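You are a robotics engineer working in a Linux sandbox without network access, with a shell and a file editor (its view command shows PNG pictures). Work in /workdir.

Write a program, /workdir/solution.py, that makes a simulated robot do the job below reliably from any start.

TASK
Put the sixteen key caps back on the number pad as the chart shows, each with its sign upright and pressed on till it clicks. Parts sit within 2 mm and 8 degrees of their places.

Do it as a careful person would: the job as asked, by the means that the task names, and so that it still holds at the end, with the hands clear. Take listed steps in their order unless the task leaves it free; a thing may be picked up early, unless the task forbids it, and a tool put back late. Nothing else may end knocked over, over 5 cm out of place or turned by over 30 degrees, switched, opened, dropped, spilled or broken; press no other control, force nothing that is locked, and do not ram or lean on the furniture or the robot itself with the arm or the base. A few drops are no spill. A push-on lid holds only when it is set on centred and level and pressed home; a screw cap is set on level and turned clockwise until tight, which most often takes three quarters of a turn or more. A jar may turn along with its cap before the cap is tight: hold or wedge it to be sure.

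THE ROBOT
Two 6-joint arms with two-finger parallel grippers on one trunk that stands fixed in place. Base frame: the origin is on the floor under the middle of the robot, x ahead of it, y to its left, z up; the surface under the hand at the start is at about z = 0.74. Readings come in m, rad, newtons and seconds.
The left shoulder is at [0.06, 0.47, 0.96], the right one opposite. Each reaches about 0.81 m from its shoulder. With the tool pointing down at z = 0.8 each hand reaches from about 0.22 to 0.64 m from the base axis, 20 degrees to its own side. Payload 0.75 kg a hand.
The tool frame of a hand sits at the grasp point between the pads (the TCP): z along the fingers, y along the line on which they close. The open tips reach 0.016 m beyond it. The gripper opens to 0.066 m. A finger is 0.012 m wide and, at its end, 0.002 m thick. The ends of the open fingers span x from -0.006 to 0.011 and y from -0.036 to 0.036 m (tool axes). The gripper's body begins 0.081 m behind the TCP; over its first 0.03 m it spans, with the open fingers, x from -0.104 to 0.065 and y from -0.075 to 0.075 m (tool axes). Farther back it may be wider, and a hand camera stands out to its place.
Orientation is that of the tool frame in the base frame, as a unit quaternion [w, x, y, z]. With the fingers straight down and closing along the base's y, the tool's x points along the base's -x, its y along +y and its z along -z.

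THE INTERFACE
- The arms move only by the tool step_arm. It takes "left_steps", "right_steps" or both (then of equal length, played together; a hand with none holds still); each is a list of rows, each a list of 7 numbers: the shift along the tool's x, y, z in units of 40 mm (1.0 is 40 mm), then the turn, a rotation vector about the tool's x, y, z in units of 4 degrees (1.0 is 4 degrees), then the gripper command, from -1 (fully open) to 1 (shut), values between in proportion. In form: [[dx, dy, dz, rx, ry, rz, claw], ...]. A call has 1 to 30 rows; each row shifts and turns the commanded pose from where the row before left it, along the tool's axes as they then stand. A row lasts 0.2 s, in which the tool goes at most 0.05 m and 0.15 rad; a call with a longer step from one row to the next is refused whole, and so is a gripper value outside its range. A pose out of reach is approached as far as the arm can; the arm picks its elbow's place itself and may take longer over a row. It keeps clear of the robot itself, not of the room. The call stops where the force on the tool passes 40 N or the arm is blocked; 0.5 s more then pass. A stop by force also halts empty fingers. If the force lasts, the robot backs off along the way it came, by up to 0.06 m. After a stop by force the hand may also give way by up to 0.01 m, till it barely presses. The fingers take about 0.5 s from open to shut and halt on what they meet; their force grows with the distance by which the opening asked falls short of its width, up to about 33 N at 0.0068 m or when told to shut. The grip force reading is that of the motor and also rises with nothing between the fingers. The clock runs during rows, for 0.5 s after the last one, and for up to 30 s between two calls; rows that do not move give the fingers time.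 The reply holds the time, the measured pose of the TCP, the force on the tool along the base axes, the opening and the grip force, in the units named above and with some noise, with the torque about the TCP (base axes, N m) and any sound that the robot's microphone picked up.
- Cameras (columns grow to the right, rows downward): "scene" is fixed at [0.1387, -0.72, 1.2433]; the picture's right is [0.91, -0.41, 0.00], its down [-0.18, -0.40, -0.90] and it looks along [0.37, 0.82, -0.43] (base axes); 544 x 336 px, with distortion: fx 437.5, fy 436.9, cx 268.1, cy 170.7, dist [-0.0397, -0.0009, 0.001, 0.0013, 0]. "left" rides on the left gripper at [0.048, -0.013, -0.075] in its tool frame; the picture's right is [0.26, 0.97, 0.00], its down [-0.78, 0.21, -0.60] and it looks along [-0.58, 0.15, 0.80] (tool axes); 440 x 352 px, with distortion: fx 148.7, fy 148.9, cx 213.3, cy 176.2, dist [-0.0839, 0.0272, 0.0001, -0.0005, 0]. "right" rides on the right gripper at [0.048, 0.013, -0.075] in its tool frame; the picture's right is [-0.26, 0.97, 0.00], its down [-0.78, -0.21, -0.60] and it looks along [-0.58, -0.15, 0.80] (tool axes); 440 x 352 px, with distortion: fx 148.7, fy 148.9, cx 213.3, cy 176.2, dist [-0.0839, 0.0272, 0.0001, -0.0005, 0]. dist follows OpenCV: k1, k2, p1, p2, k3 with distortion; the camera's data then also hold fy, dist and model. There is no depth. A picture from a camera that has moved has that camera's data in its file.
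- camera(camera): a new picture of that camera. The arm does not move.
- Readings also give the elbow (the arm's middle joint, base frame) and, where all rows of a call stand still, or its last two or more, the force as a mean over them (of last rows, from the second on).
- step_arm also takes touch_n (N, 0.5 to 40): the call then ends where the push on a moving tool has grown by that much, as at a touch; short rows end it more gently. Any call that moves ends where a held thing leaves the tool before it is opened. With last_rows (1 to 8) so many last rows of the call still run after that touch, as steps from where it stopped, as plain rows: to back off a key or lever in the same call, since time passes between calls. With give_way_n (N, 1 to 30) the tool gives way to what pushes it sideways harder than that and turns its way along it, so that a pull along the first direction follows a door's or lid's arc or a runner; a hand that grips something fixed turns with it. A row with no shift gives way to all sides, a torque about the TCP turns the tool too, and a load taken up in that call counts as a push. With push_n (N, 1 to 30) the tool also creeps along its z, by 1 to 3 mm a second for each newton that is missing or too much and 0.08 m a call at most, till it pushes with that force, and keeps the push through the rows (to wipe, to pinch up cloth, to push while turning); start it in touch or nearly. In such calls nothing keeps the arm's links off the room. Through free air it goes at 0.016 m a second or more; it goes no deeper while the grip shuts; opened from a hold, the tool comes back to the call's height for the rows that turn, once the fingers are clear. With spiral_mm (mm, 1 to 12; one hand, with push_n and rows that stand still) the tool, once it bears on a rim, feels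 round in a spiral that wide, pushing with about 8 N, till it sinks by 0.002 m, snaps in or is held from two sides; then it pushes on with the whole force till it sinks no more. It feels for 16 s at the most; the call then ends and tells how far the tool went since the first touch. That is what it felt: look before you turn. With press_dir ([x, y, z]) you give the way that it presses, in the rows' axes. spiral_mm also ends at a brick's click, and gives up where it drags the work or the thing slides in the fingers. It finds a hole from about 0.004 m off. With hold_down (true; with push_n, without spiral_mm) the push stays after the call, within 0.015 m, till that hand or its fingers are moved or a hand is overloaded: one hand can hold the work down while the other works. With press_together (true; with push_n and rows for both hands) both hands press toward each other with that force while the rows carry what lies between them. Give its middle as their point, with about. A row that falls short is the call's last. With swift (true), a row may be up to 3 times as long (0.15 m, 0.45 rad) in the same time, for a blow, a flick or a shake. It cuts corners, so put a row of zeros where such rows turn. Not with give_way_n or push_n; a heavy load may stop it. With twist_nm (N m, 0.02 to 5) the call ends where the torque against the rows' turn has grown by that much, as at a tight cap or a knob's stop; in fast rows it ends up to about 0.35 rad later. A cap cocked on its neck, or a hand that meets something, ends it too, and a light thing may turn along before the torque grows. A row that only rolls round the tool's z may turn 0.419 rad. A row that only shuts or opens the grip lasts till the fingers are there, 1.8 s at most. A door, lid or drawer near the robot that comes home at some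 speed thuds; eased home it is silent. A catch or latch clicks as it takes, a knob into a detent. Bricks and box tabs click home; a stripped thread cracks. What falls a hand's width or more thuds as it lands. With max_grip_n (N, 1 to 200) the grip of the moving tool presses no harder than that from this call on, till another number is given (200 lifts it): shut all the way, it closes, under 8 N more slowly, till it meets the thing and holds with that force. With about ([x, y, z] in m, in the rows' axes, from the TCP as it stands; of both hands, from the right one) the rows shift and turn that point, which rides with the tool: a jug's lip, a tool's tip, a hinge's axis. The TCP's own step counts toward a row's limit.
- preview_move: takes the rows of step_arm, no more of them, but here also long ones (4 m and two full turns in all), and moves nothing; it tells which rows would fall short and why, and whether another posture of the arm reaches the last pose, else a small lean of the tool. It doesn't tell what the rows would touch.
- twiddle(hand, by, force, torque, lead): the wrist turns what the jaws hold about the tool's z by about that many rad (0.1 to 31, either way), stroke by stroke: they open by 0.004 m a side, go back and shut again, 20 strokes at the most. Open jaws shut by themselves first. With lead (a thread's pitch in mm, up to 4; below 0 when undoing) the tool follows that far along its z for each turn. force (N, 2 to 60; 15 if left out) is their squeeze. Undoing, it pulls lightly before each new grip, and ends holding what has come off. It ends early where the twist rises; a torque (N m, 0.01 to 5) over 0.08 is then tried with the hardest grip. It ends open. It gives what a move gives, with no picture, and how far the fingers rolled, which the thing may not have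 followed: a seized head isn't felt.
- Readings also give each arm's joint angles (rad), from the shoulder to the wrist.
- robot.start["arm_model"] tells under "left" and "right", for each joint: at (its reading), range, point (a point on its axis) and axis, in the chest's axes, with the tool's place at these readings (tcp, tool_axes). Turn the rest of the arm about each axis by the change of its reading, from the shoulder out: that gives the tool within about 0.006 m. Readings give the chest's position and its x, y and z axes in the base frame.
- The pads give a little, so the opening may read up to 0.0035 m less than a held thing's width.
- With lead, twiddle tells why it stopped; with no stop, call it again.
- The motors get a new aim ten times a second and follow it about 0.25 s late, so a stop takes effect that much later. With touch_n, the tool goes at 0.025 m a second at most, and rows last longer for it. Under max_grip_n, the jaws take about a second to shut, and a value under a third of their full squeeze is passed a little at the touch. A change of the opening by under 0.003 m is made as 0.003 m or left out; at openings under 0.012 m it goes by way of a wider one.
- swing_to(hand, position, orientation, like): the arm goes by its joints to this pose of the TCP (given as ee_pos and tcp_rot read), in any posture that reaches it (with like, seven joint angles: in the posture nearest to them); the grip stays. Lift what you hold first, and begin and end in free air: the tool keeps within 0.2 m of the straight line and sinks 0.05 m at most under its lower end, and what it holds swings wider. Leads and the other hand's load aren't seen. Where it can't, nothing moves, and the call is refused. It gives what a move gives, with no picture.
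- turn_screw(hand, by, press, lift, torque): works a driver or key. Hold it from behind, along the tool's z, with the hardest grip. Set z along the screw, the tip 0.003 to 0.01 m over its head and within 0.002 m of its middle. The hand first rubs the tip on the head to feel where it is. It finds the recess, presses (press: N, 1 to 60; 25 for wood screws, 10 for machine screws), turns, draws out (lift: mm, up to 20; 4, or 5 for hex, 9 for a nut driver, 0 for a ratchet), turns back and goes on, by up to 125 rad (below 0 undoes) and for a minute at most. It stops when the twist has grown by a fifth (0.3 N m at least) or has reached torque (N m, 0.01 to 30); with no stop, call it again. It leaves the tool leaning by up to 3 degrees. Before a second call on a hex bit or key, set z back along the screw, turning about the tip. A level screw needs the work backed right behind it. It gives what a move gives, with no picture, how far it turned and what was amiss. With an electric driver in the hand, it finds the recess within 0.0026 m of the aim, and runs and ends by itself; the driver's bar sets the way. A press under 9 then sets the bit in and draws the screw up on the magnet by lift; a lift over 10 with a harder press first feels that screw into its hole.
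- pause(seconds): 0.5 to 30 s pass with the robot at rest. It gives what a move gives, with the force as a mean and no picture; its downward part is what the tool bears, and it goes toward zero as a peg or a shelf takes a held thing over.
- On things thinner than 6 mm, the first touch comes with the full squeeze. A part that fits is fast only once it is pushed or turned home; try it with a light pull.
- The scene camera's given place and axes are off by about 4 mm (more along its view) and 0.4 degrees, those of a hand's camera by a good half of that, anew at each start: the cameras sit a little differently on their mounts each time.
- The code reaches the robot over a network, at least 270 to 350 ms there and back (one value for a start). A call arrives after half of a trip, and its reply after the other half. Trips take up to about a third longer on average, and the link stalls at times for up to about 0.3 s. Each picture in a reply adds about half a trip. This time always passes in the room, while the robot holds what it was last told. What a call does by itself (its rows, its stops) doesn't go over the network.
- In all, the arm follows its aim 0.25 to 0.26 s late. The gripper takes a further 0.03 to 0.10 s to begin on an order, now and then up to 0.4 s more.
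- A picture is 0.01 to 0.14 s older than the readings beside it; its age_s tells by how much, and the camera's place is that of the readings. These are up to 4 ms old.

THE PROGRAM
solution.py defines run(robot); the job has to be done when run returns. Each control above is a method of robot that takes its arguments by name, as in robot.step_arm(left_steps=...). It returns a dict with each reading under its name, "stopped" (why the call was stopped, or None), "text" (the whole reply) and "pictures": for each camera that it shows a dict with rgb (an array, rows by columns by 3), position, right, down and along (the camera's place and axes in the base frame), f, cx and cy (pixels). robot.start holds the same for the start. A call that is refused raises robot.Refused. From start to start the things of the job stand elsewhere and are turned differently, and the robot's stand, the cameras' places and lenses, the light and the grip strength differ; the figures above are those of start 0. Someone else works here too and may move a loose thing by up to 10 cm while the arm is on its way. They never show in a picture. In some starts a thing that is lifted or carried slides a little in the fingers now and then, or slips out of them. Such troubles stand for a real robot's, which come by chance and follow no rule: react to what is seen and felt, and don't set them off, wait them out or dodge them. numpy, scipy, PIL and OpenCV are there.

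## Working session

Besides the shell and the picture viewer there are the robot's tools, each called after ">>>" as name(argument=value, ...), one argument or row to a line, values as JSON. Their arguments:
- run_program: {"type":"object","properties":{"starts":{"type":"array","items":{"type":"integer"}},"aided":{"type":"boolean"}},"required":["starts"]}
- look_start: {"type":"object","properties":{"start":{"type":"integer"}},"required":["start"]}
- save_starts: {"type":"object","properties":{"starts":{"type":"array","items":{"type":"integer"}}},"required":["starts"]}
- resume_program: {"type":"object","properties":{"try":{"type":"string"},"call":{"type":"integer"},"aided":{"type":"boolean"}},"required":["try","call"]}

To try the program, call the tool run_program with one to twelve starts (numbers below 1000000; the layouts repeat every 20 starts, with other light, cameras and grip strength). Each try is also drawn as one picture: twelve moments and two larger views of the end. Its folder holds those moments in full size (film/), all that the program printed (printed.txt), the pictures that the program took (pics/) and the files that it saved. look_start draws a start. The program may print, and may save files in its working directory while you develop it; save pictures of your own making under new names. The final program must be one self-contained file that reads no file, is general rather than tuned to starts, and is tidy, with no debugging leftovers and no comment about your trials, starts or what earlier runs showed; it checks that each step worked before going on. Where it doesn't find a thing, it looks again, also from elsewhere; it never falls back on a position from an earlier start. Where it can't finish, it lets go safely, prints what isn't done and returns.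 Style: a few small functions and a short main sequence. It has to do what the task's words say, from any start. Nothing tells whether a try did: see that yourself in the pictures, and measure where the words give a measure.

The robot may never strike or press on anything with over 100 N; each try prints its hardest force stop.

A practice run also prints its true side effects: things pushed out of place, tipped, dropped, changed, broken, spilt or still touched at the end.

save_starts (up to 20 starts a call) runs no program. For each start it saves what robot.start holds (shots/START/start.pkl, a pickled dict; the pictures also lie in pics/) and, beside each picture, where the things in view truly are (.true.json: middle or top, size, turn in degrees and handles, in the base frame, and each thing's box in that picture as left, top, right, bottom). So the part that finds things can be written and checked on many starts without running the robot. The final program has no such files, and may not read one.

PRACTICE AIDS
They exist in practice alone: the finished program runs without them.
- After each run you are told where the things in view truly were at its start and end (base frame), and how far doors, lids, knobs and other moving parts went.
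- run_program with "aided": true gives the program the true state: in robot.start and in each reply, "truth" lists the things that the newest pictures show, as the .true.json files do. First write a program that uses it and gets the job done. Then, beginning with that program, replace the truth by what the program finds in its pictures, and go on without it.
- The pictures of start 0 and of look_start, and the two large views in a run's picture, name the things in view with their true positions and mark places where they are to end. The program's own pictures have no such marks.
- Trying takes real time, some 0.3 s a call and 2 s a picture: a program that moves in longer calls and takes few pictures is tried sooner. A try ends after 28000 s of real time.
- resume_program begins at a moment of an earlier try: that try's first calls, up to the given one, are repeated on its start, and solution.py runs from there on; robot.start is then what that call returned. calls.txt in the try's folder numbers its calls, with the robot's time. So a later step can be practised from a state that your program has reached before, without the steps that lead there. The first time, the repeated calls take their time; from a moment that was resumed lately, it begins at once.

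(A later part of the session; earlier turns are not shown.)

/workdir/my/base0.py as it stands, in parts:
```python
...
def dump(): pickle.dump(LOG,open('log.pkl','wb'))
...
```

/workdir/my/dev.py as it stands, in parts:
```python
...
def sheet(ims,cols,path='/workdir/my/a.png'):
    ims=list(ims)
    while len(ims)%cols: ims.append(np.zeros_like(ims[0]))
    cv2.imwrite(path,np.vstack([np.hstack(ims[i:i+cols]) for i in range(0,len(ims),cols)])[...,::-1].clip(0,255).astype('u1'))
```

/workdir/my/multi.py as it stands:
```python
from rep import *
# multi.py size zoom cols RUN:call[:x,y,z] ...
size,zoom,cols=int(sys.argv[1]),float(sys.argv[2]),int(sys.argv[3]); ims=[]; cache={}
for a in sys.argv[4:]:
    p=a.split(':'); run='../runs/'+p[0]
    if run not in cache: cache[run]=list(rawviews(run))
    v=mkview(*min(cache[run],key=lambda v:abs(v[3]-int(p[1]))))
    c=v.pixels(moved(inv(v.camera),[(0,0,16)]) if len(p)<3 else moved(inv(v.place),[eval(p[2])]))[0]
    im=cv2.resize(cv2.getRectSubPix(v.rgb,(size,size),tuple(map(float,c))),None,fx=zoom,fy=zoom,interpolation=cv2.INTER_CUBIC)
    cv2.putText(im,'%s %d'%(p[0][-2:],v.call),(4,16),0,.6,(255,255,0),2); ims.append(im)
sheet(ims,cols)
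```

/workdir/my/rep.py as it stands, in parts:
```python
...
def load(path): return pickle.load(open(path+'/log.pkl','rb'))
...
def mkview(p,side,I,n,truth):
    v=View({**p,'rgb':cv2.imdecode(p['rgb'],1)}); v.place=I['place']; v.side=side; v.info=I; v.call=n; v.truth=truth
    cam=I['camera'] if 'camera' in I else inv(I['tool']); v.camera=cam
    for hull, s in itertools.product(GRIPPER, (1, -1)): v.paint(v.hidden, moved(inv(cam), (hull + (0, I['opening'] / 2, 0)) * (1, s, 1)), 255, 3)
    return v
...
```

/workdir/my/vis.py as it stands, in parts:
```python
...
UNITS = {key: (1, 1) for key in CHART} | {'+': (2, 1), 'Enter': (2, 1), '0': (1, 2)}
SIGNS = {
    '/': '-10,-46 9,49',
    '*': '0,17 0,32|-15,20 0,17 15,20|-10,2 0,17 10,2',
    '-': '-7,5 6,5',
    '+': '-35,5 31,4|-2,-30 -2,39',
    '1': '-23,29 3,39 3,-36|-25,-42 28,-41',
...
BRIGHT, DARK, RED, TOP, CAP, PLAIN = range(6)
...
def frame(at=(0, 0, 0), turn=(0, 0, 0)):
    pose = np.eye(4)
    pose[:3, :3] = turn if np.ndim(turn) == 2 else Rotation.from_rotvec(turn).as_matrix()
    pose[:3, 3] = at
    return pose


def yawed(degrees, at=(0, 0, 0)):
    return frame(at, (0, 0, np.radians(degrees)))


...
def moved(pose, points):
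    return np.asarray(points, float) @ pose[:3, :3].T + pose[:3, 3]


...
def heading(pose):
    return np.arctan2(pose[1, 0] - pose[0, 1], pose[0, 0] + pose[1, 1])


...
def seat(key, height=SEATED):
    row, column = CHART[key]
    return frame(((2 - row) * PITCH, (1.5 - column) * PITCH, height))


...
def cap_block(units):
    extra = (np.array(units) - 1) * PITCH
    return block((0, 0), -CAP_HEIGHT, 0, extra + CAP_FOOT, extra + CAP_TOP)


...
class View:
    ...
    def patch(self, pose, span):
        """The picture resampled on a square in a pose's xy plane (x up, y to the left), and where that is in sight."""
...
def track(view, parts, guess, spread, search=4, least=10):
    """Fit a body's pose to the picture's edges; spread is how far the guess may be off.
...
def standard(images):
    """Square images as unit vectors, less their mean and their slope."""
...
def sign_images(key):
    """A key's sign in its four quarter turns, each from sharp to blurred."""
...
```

```bash
cd /workdir/my; for r in 014 015 025 026; do echo $r pressed $(cat ../runs/${r}_*/notes.txt | grep -c " pressed ") fail $(cat ../runs/${r}_*/notes.txt | grep -c "clicked=False") harder $(cat ../runs/${r}_*/notes.txt | grep -c " harder") shut $(cat ../runs/${r}_*/notes.txt | grep -c " shut ") ; cat ../runs/${r}_*/notes.txt | grep TROUBLE | cut -d' ' -f4- | sort | uniq -c | sort -rn | cut -c1-130; done; sed -n '/^\[13[5-9]\]/,/^\[17[0-9]\]/p' ../runs/026_start5/notes.txt | cut -c1-200; echo; sed -n '/^\[1[34][0-9]\]/,/^\[17[0-9]\]/p' ../runs/026_start8/notes.txt | cut -c1-200; echo;  sed -n '/^\[55[0-9]\]/,/^\[60[0-9]\]/p' ../runs/026_start7/notes.txt | cut -c1-200
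```

```text
014 pressed 103 fail 12 harder 0 shut 132
      7 its cap is not found
      3 the cap does not go onto its stem
      1 stopped in row 6 (right hand): the held thing left the tool; the commanded pose is now the measured one
      1 stopped (right hand): the held thing left the tool; the commanded pose is now the measured one
015 pressed 191 fail 7 harder 7 shut 343
      7 the cap does not click onto its stem
      4 the cap does not come down on its stem
      3 the cap has shifted in the fingers
      2 stopped in row 5 (right hand): the held thing left the tool; the commanded pose is now the measured one
      1 stopped in row 8 (right hand): the held thing left the tool; the commanded pose is now the measured one
      1 stopped in row 7 (right hand): the held thing left the tool; the commanded pose is now the measured one
      1 stopped in row 11 (right hand): the held thing left the tool; the commanded pose is now the measured one
025 pressed 7 fail 0 harder 0 shut 45
      8 dropped on purpose
      3 the fingers do not hold the cap
      3 the cap has shifted in the fingers
      2 its cap is not found standing on the mat
026 pressed 95 fail 4 harder 5 shut 291
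     44 dropped on purpose
     17 its cap is nowhere to be seen
     16 the cap has shifted in the fingers
     13 the cap does not come down on its stem
      7 no grip is free and in reach
      5 the fingers do not hold the cap
      4 the cap does not click onto its stem
      3 stopped in row 3 (left hand): the held thing left the tool; the commanded pose is now the measured one
      1 stopped (right hand): the held thing left the tool; the commanded pose is now the measured one
      1 its cap is not found standing on the mat
[139] shut opening=14.5 before=[ 0.33 -0.38 -0.16] tip=[ 1.03 -0.24  0.65] width=18.0
[141] held d=[ 0.22 -0.03 -0.01 -0.01  0.09 -0.24] fit=0.78 opening=14.5
[144] held d=[ 2.43 -0.04 -0.02 -0.01  0.09 -0.2 ] fit=0.67 opening=13.9
[145] land - at=[ 0.13  0.81 35.21] F=4.6
[148] held d=[ 0.43 -0.01 -0.01 -0.    0.09 -0.13] fit=0.62 opening=13.9
[149] land - at=[ 2.08 -0.76 33.83] F=3.8
[153] held d=[ 0.52 -0.01 -0.01 -0.   -0.07 -0.08] fit=0.62 opening=13.9
[154] land - at=[ 1.7  -0.83 34.4 ] F=3.5
[155] harder
[157] pressed - at=[ 1.65 -1.   30.82] F=1.6 clicked=False
[157] TROUBLE - the cap does not click onto its stem
[159] down at=[ 1.98 -1.86  2.44  0.33 -0.35 -0.29] F=3.7 opening=14.2
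[165] cap - d=[ 0.08 -0.08  0.    0.    0.    0.85] at=[-84.29  23.47  10.     0.     0.     1.14] fit=0.8 score=[0.8  0.78 0.72 0.74] arm=right spot=None
[166] touch tip=[-85.46  24.52  -0.06] F=7.4
[169] shut opening=21.5 before=[ 0.26  0.77 -0.02] tip=[0.58 1.5  0.1 ] width=18.0
[171] held d=[ 0.87 -0.02  0.01  0.   -0.08 -0.43] fit=0.96 opening=14.9

[131] held d=[ 0.4  -0.06 -0.   -0.02 -0.35 -0.09] fit=1.0 opening=14.7
[134] held d=[ 1.22 -0.    0.    0.   -0.06 -0.18] fit=0.68 opening=14.0
[135] land * at=[ 0.83  0.74 32.87] F=2.3
[137] pressed * at=[ 1.34 -0.15 29.73] F=-1.8 clicked=True
[141] seated * d=[-0.18  0.12  0.    0.03  0.03  0.05] fit=1.0 score=[0.97 0.61 0.24 0.73]
[143] cap - d=[ 0.04  0.09  0.    0.    0.   -0.06] at=[-67.01  88.26  10.     0.     0.    13.07] fit=0.9 score=[0.89 0.87 0.86 0.85] arm=right spot=None
[144] touch tip=[-68.75  90.46  -0.1 ] F=5.0
[150] shut opening=20.2 before=[0.99 0.62 0.51] tip=[1.46 0.49 1.16] width=18.0
[152] held d=[ 0.15 -0.08 -0.01 -0.03 -0.25  0.02] fit=0.92 opening=14.0
[155] held d=[ 1.84 -0.08 -0.06 -0.03 -0.38  0.06] fit=0.68 opening=13.3
[156] land - at=[ 1.32  1.18 34.2 ] F=3.5
[157] harder
[159] pressed - at=[ 3.98  0.42 31.84] F=1.5 clicked=False
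[159] TROUBLE - the cap does not click onto its stem
[161] REPLY step_arm None stopped in row 3 (right hand): the held thing left the tool; the commanded pose is now the measured one
[172] examine - centre=[-14.73  -6.53] at=[ 37.54 -28.31  27.01] tilt=5.4 rating=36.75

[551] cap 2 d=[-0.1   0.31  0.    0.    0.   -1.36] at=[  9.22 -94.49  10.     0.     0.    65.8 ] fit=0.75 score=[-0.1   0.98 -0.1   0.91] arm=right spot=[-85.  25.  10.  -0.  -0.   0.]
[553] shut opening=16.3 before=[ 0.62 -0.49 -0.51] tip=[ 0.72 -0.5  -0.33] width=18.0
[557] down at=[-0.48  0.06  0.76 -0.06 -0.16  0.01] F=6.9 opening=16.1
[563] cap 2 d=[-0.46  0.29  0.    0.    0.    1.55] at=[-85.72  25.06  10.     0.     0.     0.56] fit=0.72 score=[ 0.98 -0.03  0.9  -0.02] arm=right spot=None
[564] touch tip=[-85.76  27.56   2.51] F=7.2
[566] shut opening=21.9 before=[-0.66 -0.12  0.52] tip=[-0.91 -0.96  0.25] width=18.0
[568] held d=[-0.35 -0.02  0.03 -0.01 -0.55  0.13] fit=0.96 opening=14.7
[571] held d=[ 1.61  0.04  0.03  0.01 -0.4   0.24] fit=0.67 opening=13.9
[572] land 2 at=[ 1.58 -0.31 32.51] F=3.6
[573] harder
[575] pressed 2 at=[ 0.76 -0.23 30.91] F=-1.5 clicked=False
[575] TROUBLE 2 the cap does not click onto its stem
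[577] down at=[ 2.01 -0.55  1.41 -0.01 -0.22 -0.19] F=7.5 opening=14.5
[583] cap 2 d=[-0.4   0.19  0.    0.    0.    1.04] at=[-84.42  24.79  10.     0.     0.     2.07] fit=0.82 score=[ 0.98 -0.03  0.9  -0.03] arm=right spot=None
[584] touch tip=[-84.85  27.06   2.03] F=8.0
[587] shut opening=15.4 before=[ 0.29  0.81 -0.37] tip=[ 0.52  0.91 -0.45] width=18.0
[589] held d=[ 0.37 -0.08  0.01 -0.03 -0.49  0.07] fit=0.96 opening=14.9
[592] held d=[ 0.18 -0.05  0.01 -0.02 -0.12 -0.09] fit=0.65 opening=14.3
[593] land 2 at=[ 0.49  1.2  33.99] F=6.1
[595] pressed 2 at=[ 0.42 -0.39 30.9 ] F=-1.1 clicked=True
[599] seated 2 d=[ 0.1  -0.16  0.02 -0.01 -0.04  0.83] fit=1.0 score=[ 0.98 -0.13  0.88 -0.13]
[601] cap 3 d=[ 0.06  0.75  0.    0.    0.   -1.05] at=[-66.59 -90.33  10.     0.     0.     8.92] fit=0.8 score=[0.98 0.2  0.69 0.23] arm=right spot=None
```

```bash
cd /workdir/my; python - <<'E'
import re,glob,numpy as np
for r in ('015','026'):
    A=[];B=[];O=[]
    for f in sorted(glob.glob(f'../runs/{r}_*/notes.txt')):
        L=open(f).read().split('\n')
        for i,l in enumerate(L):
            m=re.match(r'\[(\d+)\] held d=\[(.*)\] fit=(\S+)',l)
            if m:
                d=[float(x) for x in m[2].split()]
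                (A if ' shut ' in L[i-1] else B).append((d[0],float(m[3])))
            m=re.match(r'\[(\d+)\] shut opening=(\S+).*width=(\S+)',l)
            if m: O.append(float(m[3])-float(m[2]))
    for n,X in (('first',A),('hover',B)):
        X=np.array(X)
        if len(X): print(r,n,len(X),'dx pct',np.percentile(X[:,0],[2,10,50,90,98]).round(2),'fit pct',np.percentile(X[:,1],[2,10,25,50,90]).round(2), 'dx|fit>.85',np.percentile(X[X[:,1]>.85,0],[2,10,50,90,98]).round(2))
    print('width-opening',np.percentile(O,[1,5,10,25,50,90]).round(1))
E
python multi.py 70 5 4 026_start5:141 026_start5:144 026_start8:152 026_start8:155 026_start7:568 026_start7:571 026_start8:131 026_start8:134
```

```text
015 first 274 dx pct [-0.75 -0.41  0.38  1.24  2.01] fit pct [0.68 0.89 0.96 1.   1.  ] dx|fit>.85 [-0.74 -0.41  0.38  1.24  2.03]
015 hover 214 dx pct [-0.38 -0.17 -0.04  0.21  1.43] fit pct [0.67 0.82 0.92 0.97 1.  ] dx|fit>.85 [-0.28 -0.17 -0.05  0.06  0.24]
width-opening [2.  2.3 2.5 3.5 3.8 4.1]
026 first 160 dx pct [-0.64 -0.35  0.25  0.95  1.59] fit pct [0.67 0.85 0.93 0.98 1.  ] dx|fit>.85 [-0.56 -0.31  0.26  0.83  1.42]
026 hover 177 dx pct [-1.46 -0.32 -0.05  0.29  1.72] fit pct [0.51 0.62 0.81 0.96 1.  ] dx|fit>.85 [-0.24 -0.18 -0.05  0.05  0.18]
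width-opening [-6.6 -3.8 -2.7  0.6  1.9  3.3]
```

View /workdir/my/a.png

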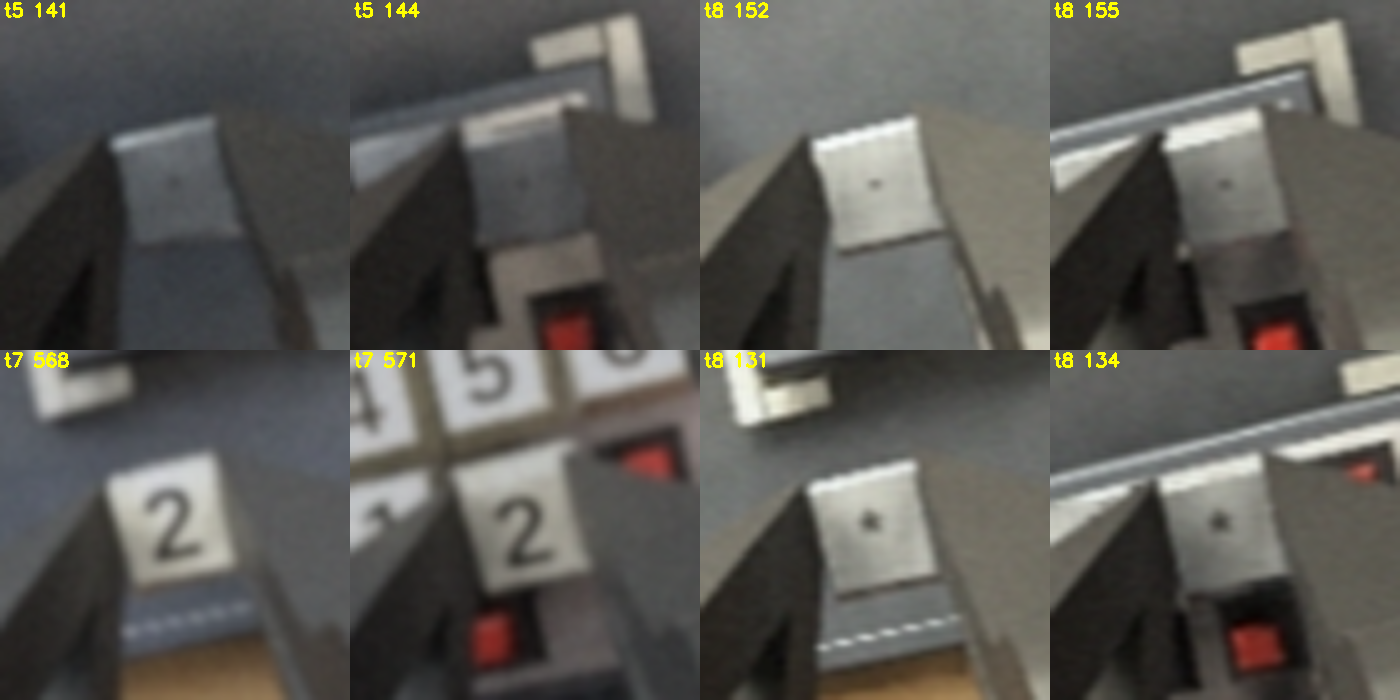

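```bash
cd /workdir/my; cat > t30.py <<'E'
from rep import *
import glob
out=[]
for run in sorted(glob.glob('../runs/015_*')+glob.glob('../runs/026_start[34578]')):
    n=0; key=None; first=False
    for e in load(run):
        n+=e[0] in('camera','step_arm','swing_to','pause')
        if e[0]=='camera': pic=e[2]
        if e[0]=='view': V=(pic['pictures'][e[1]],e[1],e[2],n,[])
        if e[0]=='note' and e[1][0]=='cap': key=e[1][1]
        if e[0]=='note' and e[1][0]=='shut': first=True
        if e[0]=='note' and e[1][0]=='held' and V[2].get('held') is not None:
            out.append((run[8:],key,first,e[2],V)); first=False
pickle.dump(out,open('held.pkl','wb')); print(len(out))
E
timeout 500 python t30.py; cat t23.py | head -40; python -c "
import pickle;d=pickle.load(open('/workdir/my/signs.pkl','rb'));print(type(d),len(d)); print({k:getattr(v,'shape',None) for k,v in d.items()} if isinstance(d,dict) else d[0])"
```

```text
690
from rep import *
import glob,collections
S=collections.defaultdict(list); Z=collections.defaultdict(list); F=[]
for run in sorted(glob.glob('../runs/015_start*')+glob.glob('../runs/014_start*')):
    for e in load(run):
        if e[0]=='note' and e[1][0]=='cap': S[e[1][1]].append(e[2]['score']); F.append(e[2]['fit'])
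        if e[0]=='note' and e[1][0]=='seated' and e[2]['score'] is not None: s=e[2]['score']; Z[e[1][1]].append((s[0],s[0]-s[2],s[0]-max(s[1],s[3]),e[2]['fit'],norm(e[2]['d'][:2])))
for k in SIGNS:
    z=np.array(Z[k]); print(k.ljust(5),np.percentile(S[k],(0,10,50)),'| seated n',len(z),'score',np.percentile(z[:,0],(0,50)),'flip',np.round(np.percentile(z[:,1],(0,10,50))*100,1),'quarter',np.percentile(z[:,2],(0,50)),'fit',np.percentile(z[:,3],(0,50)),'d',z[:,4].max().round(1))
print(np.percentile(F,(0,1,10,50)))
<class 'dict'> 16
{'/': None, '*': None, '-': None, '+': None, '1': None, '2': None, '3': None, '4': None, '5': None, '6': None, '7': None, '8': None, '9': None, '0': None, 'Del': None, 'Enter': None}
```

```bash
cd /workdir/my; cat > t31.py <<'E'
from rep import *
import collections
H=pickle.load(open('held.pkl','rb'))
def kabsch(A,B):
    r,_=Rotation.align_vectors(B-B.mean(0),A-A.mean(0)); R=r.as_matrix(); return frame(B.mean(0)-R@A.mean(0),R)
def sign_shift(view,pose,key,reach=9):
    image,_=view.patch(pose,np.arange(-17-reach,18+reach)/3)
    best=max((cv2.matchTemplate(-image[...,1],t.reshape(35,35).astype(np.float32),cv2.TM_CCOEFF_NORMED)[:,reach-3:reach+4] for t in sign_images(key)[0]),key=np.max)
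    big=cv2.resize(best,None,fx=5,fy=5,interpolation=cv2.INTER_CUBIC)
    i,j=np.unravel_index(big.argmax(),big.shape)
    return np.array([(reach-(i-2)/5)/3,(3-(j-2)/5)/3]),big.max()
def sign_shift2(view,pose,key,reach=9):
    image,_=view.patch(pose,np.arange(-17-reach,18+reach)/3)
    W=np.lib.stride_tricks.sliding_window_view(-image[...,1],(35,35))[:,reach-3:reach+4]
    best=(standard(W)@sign_images(key)[0].T).max(-1)
    big=cv2.resize(best,None,fx=5,fy=5,interpolation=cv2.INTER_CUBIC)
    i,j=np.unravel_index(big.argmax(),big.shape)
    return np.array([(reach-(i-2)/5)/3,(3-(j-2)/5)/3]),big.max()
D=collections.defaultdict(list); M=collections.defaultdict(list)
for run,key,first,I,V in H:
    v=mkview(*V); cap=kabsch(cap_block(UNITS[key]),v.info['held'])
    pose=v.place@inv(v.camera)@cap
    s,q=sign_shift2(v,pose,key)
    absx=moved(cap,(s[0],0,0))[0]; e=moved(cap,(I['d'][0],0,0))[0]
    if first:
        a0=absx
        if I['fit']>.85: D[key].append((s[0]-I['d'][0],s[1],q))
        else: print('first',run,V[3],key,'fit',round(I['fit'],2),'edge',I['d'][0].round(2),'sign',s.round(2),round(q,2))
    else:
        M[key].append((absx-a0,q))
        if abs(absx-a0)>.5 or q<.6: print('hover',run,V[3],key,'fit',round(I['fit'],2),'edge',I['d'][0].round(2),'signmove',round(absx-a0,2),round(q,2))
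for k in SIGNS:
    d=np.array(D[k]); m=np.array(M[k])
    print(k.ljust(5),len(d),'sign-edge x',np.percentile(d[:,0],(0,10,50,90,100)).round(2),'y',np.percentile(d[:,1],(10,50,90)).round(2),'q',np.percentile(d[:,2],(0,50)).round(2),'| move',np.percentile(m[:,0],(10,50,90)).round(2))
E
python t31.py
```

```text
hover 015_start10 93 - fit 0.96 edge -0.01 signmove 0.0 0.39
first 015_start10 238 6 fit 0.4 edge -1.31 sign [2.8  0.53] 0.98
first 015_start11 63 * fit 0.79 edge 0.17 sign [-0.53  0.07] 0.77
hover 015_start11 81 - fit 0.97 edge 0.07 signmove 0.06 0.27
hover 015_start12 105 - fit 1.0 edge 0.1 signmove 0.01 0.37
first 015_start12 350 3 fit 0.41 edge -0.01 sign [ 3.13 -0.13] 0.58
hover 015_start13 81 - fit 1.0 edge -0.12 signmove -0.09 0.32
first 015_start13 181 4 fit 0.73 edge 1.58 sign [0.47 0.07] 0.95
first 015_start13 229 6 fit 0.76 edge 0.68 sign [-0.4   0.07] 0.96
first 015_start13 266 + fit 0.84 edge 0.7 sign [ 0.53 -0.2 ] 0.91
first 015_start13 302 2 fit 0.78 edge 0.5 sign [-0.53 -0.07] 0.97
first 015_start13 382 Del fit 0.35 edge -0.0 sign [2.2  0.53] 0.93
first 015_start13 411 Enter fit 0.8 edge -0.35 sign [-0.8  -0.07] 0.88
hover 015_start14 77 - fit 1.0 edge 0.23 signmove -0.01 0.28
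first 015_start14 350 Del fit 0.74 edge 1.05 sign [ 0.33 -0.27] 0.93
hover 015_start15 80 - fit 0.68 edge 1.26 signmove -0.13 0.42
first 015_start15 176 4 fit 0.85 edge 0.23 sign [-0.4  -0.13] 0.96
hover 015_start16 77 - fit 0.93 edge 0.46 signmove -0.06 0.38
first 015_start17 56 * fit 0.85 edge 0.13 sign [-0.93  0.13] 0.8
hover 015_start17 75 - fit 0.69 edge 1.45 signmove -0.23 0.25
first 015_start17 183 4 fit 0.65 edge 1.95 sign [ 1.  -0.2] 0.94
first 015_start17 279 1 fit 0.81 edge -0.27 sign [-0.8   0.13] 0.97
first 015_start17 296 2 fit 0.65 edge 0.85 sign [-0.2  -0.07] 0.98
first 015_start17 387 Enter fit 0.71 edge -0.63 sign [-0.8  -0.07] 0.83
hover 015_start18 87 - fit 0.7 edge -0.08 signmove -0.12 0.48
first 015_start18 437 Del fit 0.74 edge 0.83 sign [ 0.07 -0.13] 0.93
first 015_start18 474 Enter fit 0.83 edge 0.85 sign [0.47 0.53] 0.74
first 015_start19 74 - fit 0.74 edge 0.96 sign [0.2  0.13] 0.36
hover 015_start19 76 - fit 0.68 edge 0.63 signmove -0.4 0.35
hover 015_start20 85 - fit 0.67 edge 1.23 signmove 0.05 0.34
first 015_start20 202 4 fit 0.75 edge 0.78 sign [-0.2  0. ] 0.94
first 015_start20 328 2 fit 0.65 edge 0.76 sign [1.93 0.27] 0.95
hover 015_start9 85 - fit 0.67 edge 1.36 signmove -0.12 0.31
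first 015_start9 520 Enter fit 0.84 edge 0.14 sign [0.13 0.53] 0.82
hover 026_start3 70 / fit 0.77 edge -0.93 signmove -0.79 0.94
hover 026_start3 141 - fit 1.0 edge -0.04 signmove -0.06 0.35
first 026_start3 1544 Enter fit 0.82 edge -0.77 sign [-0.87 -0.6 ] 0.86
hover 026_start4 1098 - fit 1.0 edge -0.04 signmove -0.07 0.31
first 026_start4 1408 2 fit 0.81 edge -0.39 sign [-1.07  0.  ] 0.97
first 026_start4 1427 3 fit 0.78 edge -0.99 sign [-1.47 -0.07] 0.98
first 026_start5 92 * fit 0.81 edge 0.43 sign [-0.73  0.13] 0.78
first 026_start5 121 * fit 0.67 edge 2.48 sign [ 0.67 -0.13] 0.78
first 026_start5 141 - fit 0.78 edge 0.22 sign [-1.2   0.13] 0.55
hover 026_start5 144 - fit 0.67 edge 2.43 signmove 0.3 0.28
hover 026_start5 148 - fit 0.62 edge 0.43 signmove 0.6 0.21
hover 026_start5 153 - fit 0.62 edge 0.52 signmove 0.97 0.17
hover 026_start5 324 - fit 0.67 edge 0.98 signmove 0.09 0.2
first 026_start5 342 7 fit 0.67 edge 0.07 sign [-0.87  0.2 ] 0.96
first 026_start5 624 5 fit 0.78 edge 1.0 sign [ 0.2  -0.07] 0.95
first 026_start5 679 + fit 0.85 edge 1.03 sign [0.87 0.  ] 0.91
first 026_start5 848 1 fit 0.85 edge 0.46 sign [-0.13  0.13] 0.96
first 026_start5 937 2 fit 0.67 edge 0.08 sign [-1.2   0.07] 0.97
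first 026_start5 979 2 fit 0.81 edge -0.07 sign [-0.93 -0.13] 0.96
hover 026_start7 173 - fit 0.72 edge -0.2 signmove -0.25 0.3
first 026_start7 310 4 fit 0.69 edge 0.79 sign [-0.13 -0.07] 0.97
hover 026_start7 571 2 fit 0.67 edge 1.61 signmove -0.94 0.95
hover 026_start8 155 - fit 0.68 edge 1.84 signmove -0.05 0.46
first 026_start8 394 6 fit 0.81 edge 0.81 sign [-0.07  0.2 ] 0.98
/     29 sign-edge x [-0.97 -0.64 -0.34 -0.18  0.09] y [-0.2   0.07  0.2 ] q [0.87 0.92] | move [-0.18 -0.11  0.07]
*     16 sign-edge x [-1.03 -0.99 -0.72 -0.5  -0.47] y [0.13 0.2  0.47] q [0.76 0.84] | move [-0.13 -0.    0.06]
-     19 sign-edge x [-1.04 -0.71 -0.42 -0.25 -0.05] y [-0.08  0.13  0.2 ] q [0.19 0.36] | move [-0.23 -0.05  0.33]
+     29 sign-edge x [-0.32 -0.25 -0.15 -0.05  0.03] y [-0.35 -0.07  0.13] q [0.87 0.91] | move [-0.09 -0.03  0.01]
1     17 sign-edge x [-0.58 -0.52 -0.35 -0.28 -0.19] y [0.11 0.2  0.27] q [0.93 0.96] | move [-0.02  0.04  0.09]
2     14 sign-edge x [-0.83 -0.76 -0.62 -0.5  -0.35] y [-0.13  0.07  0.23] q [0.95 0.96] | move [-0.09  0.    0.09]
3     20 sign-edge x [-0.5  -0.46 -0.24 -0.1   0.  ] y [-0.07  0.07  0.2 ] q [0.95 0.97] | move [-0.01  0.04  0.11]
4     13 sign-edge x [-0.87 -0.82 -0.63 -0.46 -0.46] y [-0.12 -0.07  0.19] q [0.93 0.95] | move [-0.08 -0.02  0.03]
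5     30 sign-edge x [-0.66 -0.54 -0.35 -0.25 -0.2 ] y [-0.27 -0.13  0.07] q [0.95 0.97] | move [-0.08 -0.03  0.02]
6     17 sign-edge x [-0.86 -0.74 -0.58 -0.41 -0.38] y [0.07 0.13 0.27] q [0.95 0.97] | move [-0.02  0.01  0.03]
7     17 sign-edge x [-0.82 -0.63 -0.32 -0.21 -0.15] y [0.13 0.2  0.43] q [0.95 0.97] | move [-0.08  0.04  0.11]
8     31 sign-edge x [-0.66 -0.59 -0.38 -0.29 -0.23] y [-0.47 -0.13  0.13] q [0.95 0.97] | move [-0.1  -0.03  0.02]
9     30 sign-edge x [-0.99 -0.88 -0.67 -0.52 -0.4 ] y [-0.2   0.1   0.21] q [0.95 0.97] | move [-0.06 -0.02  0.04]
0     21 sign-edge x [-0.93 -0.9  -0.73 -0.49 -0.41] y [-0.2  -0.13 -0.07] q [0.98 0.99] | move [-0.12 -0.02  0.04]
Del   28 sign-edge x [-1.05 -0.86 -0.68 -0.48 -0.3 ] y [-0.35  0.13  0.22] q [0.87 0.94] | move [-0.04  0.02  0.06]
Enter 17 sign-edge x [-0.48 -0.36 -0.28 -0.18  0.01] y [-0.67  0.47  0.73] q [0.77 0.84] | move [-0.07 -0.02  0.09]
```

```bash
cd /workdir/my; cat > t32.py <<'E'
from rep import *
import collections,glob
# gather top patches (1/6 mm) of upright caps on the mat & seated, with the edge pose
P=collections.defaultdict(list)
span=np.arange(-60,61)/6
for run in sorted(glob.glob('../runs/015_*')+glob.glob('../runs/014_*')):
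    n=0
    for e in load(run):
        n+=e[0] in('camera','step_arm','swing_to','pause')
        if e[0]=='camera': pic=e[2]
        if e[0]=='view': V=(pic['pictures'][e[1]],e[1],e[2],n,[])
        if e[0]=='note' and e[1][0] in('cap','seated') and 'camera' in V[2]:
            key=e[1][1]; v=mkview(*V); I=e[2]
            if e[1][0]=='cap': guess=yawed(I['at'][5],I['at'][:3]); kind=CAP
            else: guess=seat(key); kind=TOP
            pose,fit,_=track(v,[(cap_block(UNITS[key]),kind)],guess,(2,2,.3,.003,.003,.1),search=2)
            im,seen=v.patch(pose,span)
            if fit>.6 and seen[20:-20,20:-20].all(): P[key].append((run[8:],n,e[1][0],im[...,1].astype(np.float32),(v.place-pose)[:3,3],np.degrees(heading(pose))))
pickle.dump(dict(P),open('patches.pkl','wb')); print({k:len(v) for k,v in P.items()})
E
timeout 550 python t32.py; cat > t33.py <<'E'
from rep import *
P=pickle.load(open('patches.pkl','rb')); ims=[]; avg={}
for key in SIGNS:
    L=[p[3] for p in P[key]]
    nz=lambda a:(a-a[25:-25,25:-25].mean())/a[25:-25,25:-25].std()
    L=[nz(a) for a in L]; mean=np.mean(L,0)
    for it in range(3):
        A=[];S=[]
        for a in L:
            c=cv2.matchTemplate(a[20:-20,20:-20],mean[26:-26,26:-26].astype(np.float32),cv2.TM_CCOEFF_NORMED); c=cv2.resize(c,None,fx=5,fy=5,interpolation=cv2.INTER_CUBIC)
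            i,j=(np.array(np.unravel_index(c.argmax(),c.shape))-2)/5-6; S.append((i,j))
        S=np.array(S); S0=S-S.mean(0)
        mean=np.mean([cv2.warpAffine(a,np.float32([[1,0,-j],[0,1,-i]]),a.shape,flags=cv2.INTER_CUBIC,borderMode=cv2.BORDER_REPLICATE) for a,(i,j) in zip(L,S0)],0)
    kinds=np.array([p[2] for p in P[key]])
    print(key,'sd mm',(S.std(0)/6).round(2),'cap-seated',((S[kinds=='cap'].mean(0)-S[kinds=='seated'].mean(0))/-6).round(2))
    avg[key]=mean
    sharp=mean+1.5*(mean-cv2.GaussianBlur(mean,(0,0),4))
    im=cv2.resize(np.dstack([(sharp*35+170).clip(0,255)]*3),None,fx=3,fy=3,interpolation=cv2.INTER_CUBIC)
    cv2.drawMarker(im,(181,181),(255,0,0),0,360,1)
    ims.append(im)
pickle.dump(avg,open('avg.pkl','wb'))
sheet(ims,4)
E
python t33.py
```

```text
{'/': 54, '*': 35, '-': 36, '7': 35, '8': 53, '9': 53, '4': 36, '5': 53, '6': 36, '+': 54, '1': 35, '2': 35, '3': 38, '0': 36, 'Del': 54, 'Enter': 38}
/ sd mm [0.1  0.11] cap-seated [-0.01  0.14]
* sd mm [0.1  0.11] cap-seated [-0.07  0.09]
- sd mm [0.09 0.15] cap-seated [-0.09  0.18]
+ sd mm [0.07 0.07] cap-seated [-0.1   0.03]
1 sd mm [0.06 0.09] cap-seated [ 0.01 -0.03]
2 sd mm [0.07 0.09] cap-seated [-0.03 -0.09]
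3 sd mm [0.07 0.12] cap-seated [-0.03 -0.1 ]
4 sd mm [0.08 0.08] cap-seated [ 0.   -0.03]
5 sd mm [0.06 0.08] cap-seated [-0.07 -0.01]
6 sd mm [0.08 0.1 ] cap-seated [-0.03 -0.09]
7 sd mm [0.07 0.1 ] cap-seated [-0.02  0.01]
8 sd mm [0.06 0.09] cap-seated [-0.01  0.01]
9 sd mm [0.07 0.08] cap-seated [-0.01  0.  ]
0 sd mm [0.06 0.3 ] cap-seated [-0.06 -0.  ]
Del sd mm [0.09 0.08] cap-seated [-0.01 -0.05]
Enter sd mm [0.08 0.13] cap-seated [-0.02 -0.17]
```

View /workdir/my/a.png

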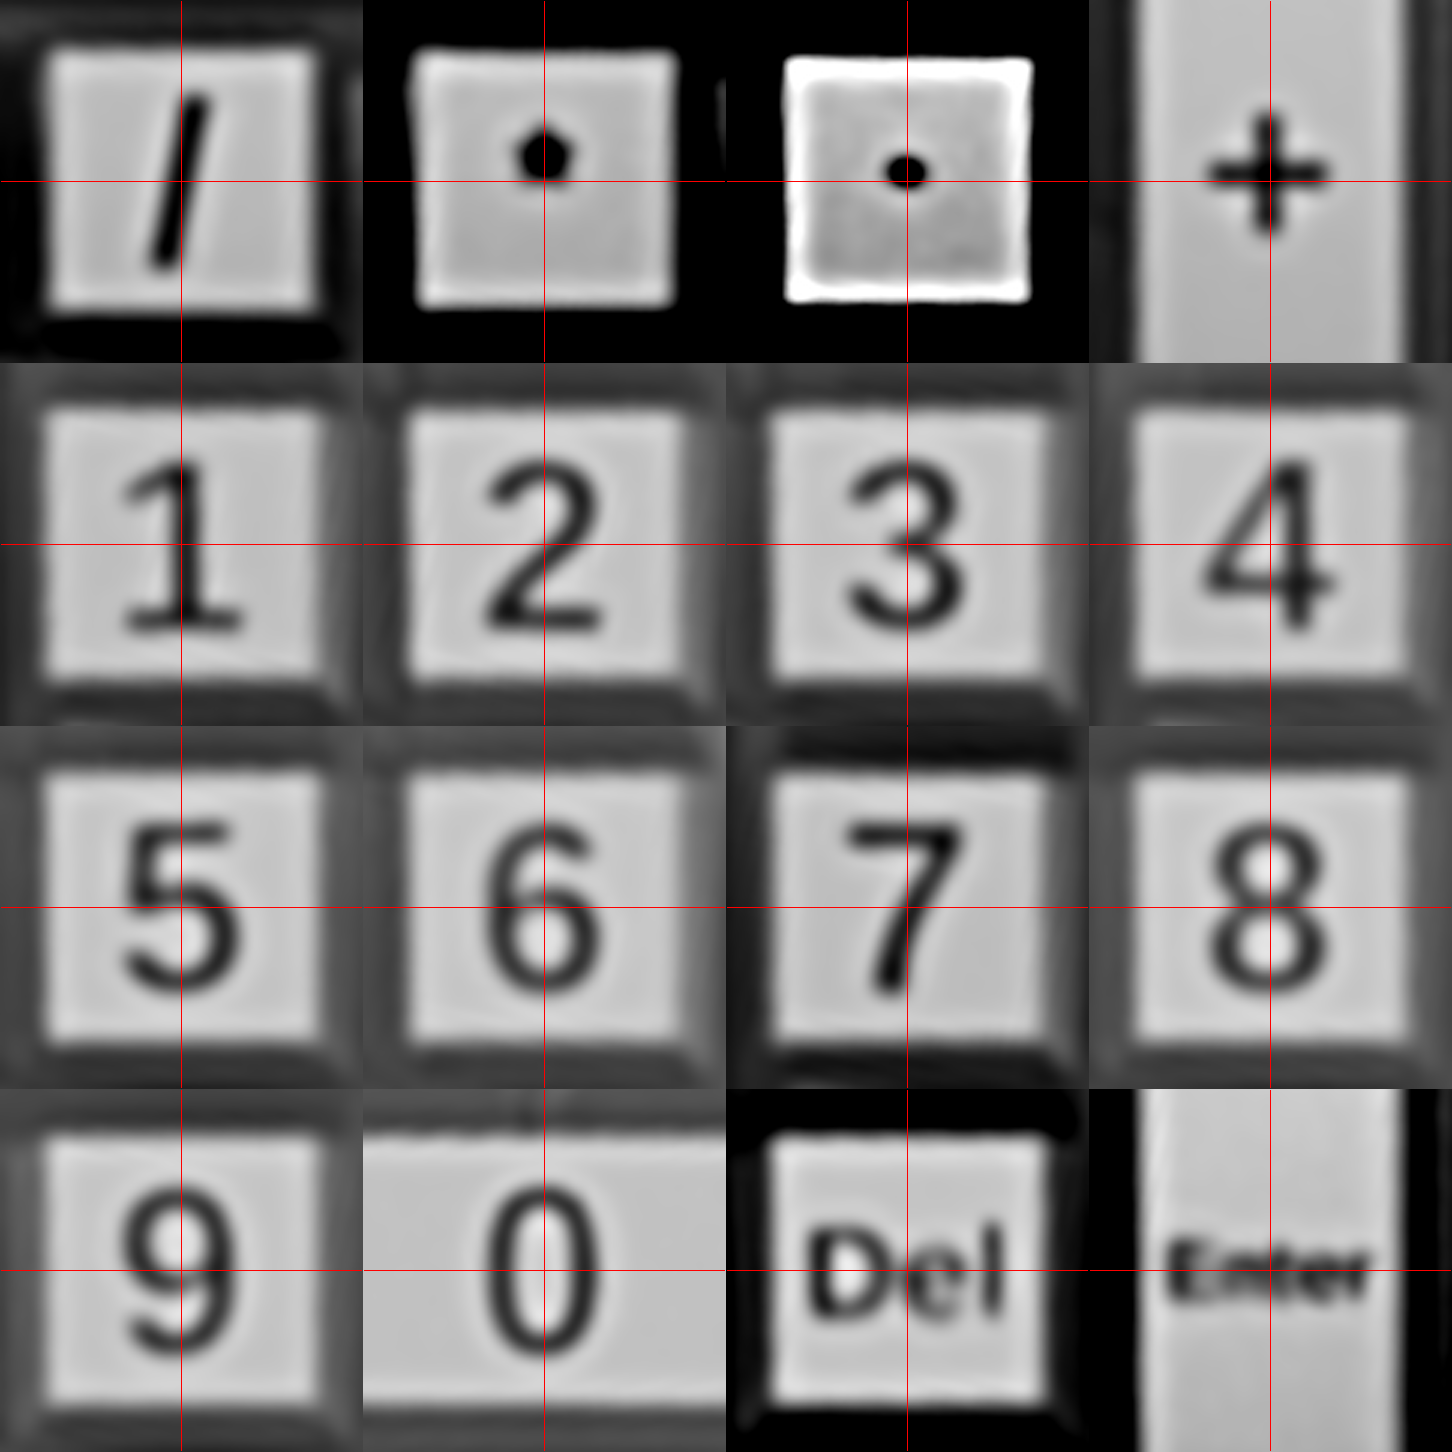

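```bash
cd /workdir/my; cat > t34.py <<'E'
from rep import *
from scipy.optimize import least_squares
avg=pickle.load(open('avg.pkl','rb'))
INIT=dict(SIGNS)
INIT['Enter']='-39,15 -54,15 -54,-15 -39,-15|-54,0 -42,0|-30,-15 -30,6 -14,6 -14,-15|-1,15 -1,-15 7,-15|-7,6 7,6|32,-4 23,7 14,-4 21,-15 31,-13|14,-4 32,-4|43,-15 43,6 55,6'
INIT['0']='0,43 -19,32 -25,0 -19,-32 0,-43 19,-32 25,0 19,32 0,43'
INIT['*']='0,14 0,28|-14,18 0,14 14,18|-9,2 0,14 9,2'
span=np.arange(-17,18)/3; out={}; ims=[]
def draw(lines,blur):
    tot=0
    for line in lines:
        for a,b in zip(line,line[1:]):
            d=a+(b-a)*(np.arange(24)+.5)/24
            tot=tot+np.exp(-0.5*(abs((span-1j*span[:,None])[...,None]-d)/blur)**2).sum(-1)*abs(b-a)/24
    return tot
for key in SIGNS:
    target=standard(-avg[key][26:-26:2,26:-26:2].astype(float))
    L=[[complex(*map(int,p.split(',')))/10 for p in l.split()] for l in INIT[key].split('|')]
    U=sorted({p for l in L for p in l},key=lambda z:(z.real,z.imag)); x0=np.r_[np.array(U).view(float),0.65]
    lines=lambda x:[[x[:-1].copy().view(complex)[U.index(p)] for p in l] for l in L]
    def res(x):
        d=(x-x0)[:-1].reshape(-1,2)
        return np.r_[standard(draw(lines(x),x[-1]))-target,(0.06 if key in('Enter','*','Del') else 0.03)*(d-d.mean(0)).ravel()]
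    x=least_squares(res,x0).x
    out[key]='|'.join(' '.join('%d,%d'%(round(p.real*10),round(p.imag*10)) for p in l) for l in lines(x))
    print("    %r: %r,"%(key,out[key]),' # blur %.2f ncc %.3f -> %.3f'%(x[-1],standard(draw(lines(x0),x[-1]))@target,standard(draw(lines(x),x[-1]))@target))
    ims+=[cv2.resize(np.dstack([(a.reshape(35,35)*-900+200).clip(0,255)]*3),None,fx=5,fy=5,interpolation=cv2.INTER_CUBIC) for a in (target,standard(draw(lines(x),0.3))*0.5)]
pickle.dump(out,open('strokes.pkl','wb')); sheet(ims,8)
E
OMP_NUM_THREADS=1 python t34.py
```

```text
    '/': '-10,-48 9,47',  # blur 0.70 ncc 0.996 -> 0.998
    '*': '0,14 0,29|-14,17 0,14 14,18|-10,1 0,14 10,0',  # blur 0.76 ncc 0.997 -> 0.998
    '-': '-7,6 6,4',  # blur 0.61 ncc 0.984 -> 0.985
    '+': '-34,4 32,4|-1,-30 -1,38',  # blur 0.71 ncc 0.989 -> 0.991
    '1': '-25,30 3,40 2,-36|-26,-41 30,-41',  # blur 0.73 ncc 0.988 -> 0.991
    '2': '-27,24 -14,39 8,40 23,28 17,6 -13,-20 -27,-40 29,-42',  # blur 0.70 ncc 0.966 -> 0.997
    '3': '-29,25 -12,40 11,40 23,25 10,1 -8,-1|10,-11 23,-13 23,-33 3,-42 -21,-37 -28,-23',  # blur 0.69 ncc 0.985 -> 0.997
    '4': '34,-23 -35,-20 14,45 16,-50',  # blur 0.75 ncc 0.970 -> 0.984
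    '5': '24,42 -21,40 -23,3 2,8 22,1 25,-28 8,-41 -15,-40 -29,-26',  # blur 0.70 ncc 0.988 -> 0.993
    '6': '24,30 5,42 -18,34 -27,7 -21,-32 -2,-43 20,-36 24,-7 11,5 -7,4 -19,-2',  # blur 0.71 ncc 0.978 -> 0.994
    '7': '-32,40 25,39 -4,-14 -12,-49',  # blur 0.71 ncc 0.983 -> 0.992
    '8': '-12,11 -25,16 -22,36 1,42 22,32 19,12 9,3 -18,-1 -29,-29 -5,-43 21,-36 25,-13 10,-6',  # blur 0.69 ncc 0.985 -> 0.993
    '9': '-27,-30 -8,-43 15,-36 24,-10 19,32 0,42 -23,33 -26,5 -12,-7 6,-6 18,0',  # blur 0.67 ncc 0.953 -> 0.993
    '0': '-1,42 -20,33 -25,0 -20,-34 -1,-43 18,-34 24,0 18,34 -1,42',  # blur 0.65 ncc 0.984 -> 0.993
    'Del': '-50,19 -49,-22 -21,-20 -10,2 -23,19 -50,18|26,-9 28,1 12,7 -1,-7 11,-20 25,-22|47,25 47,-25',  # blur 0.66 ncc 0.961 -> 0.988
    'Enter': '-34,13 -53,14 -52,-13 -36,-13|-52,0 -38,0|-26,-16 -25,4 -10,5 -11,-15|6,12 3,-14 11,-14|-3,4 11,5|34,-1 27,5 20,-3 24,-14 33,-14|20,-3 34,-1|47,-16 43,5 58,3',  # blur 0.72 ncc 0.976 -> 0.996
```

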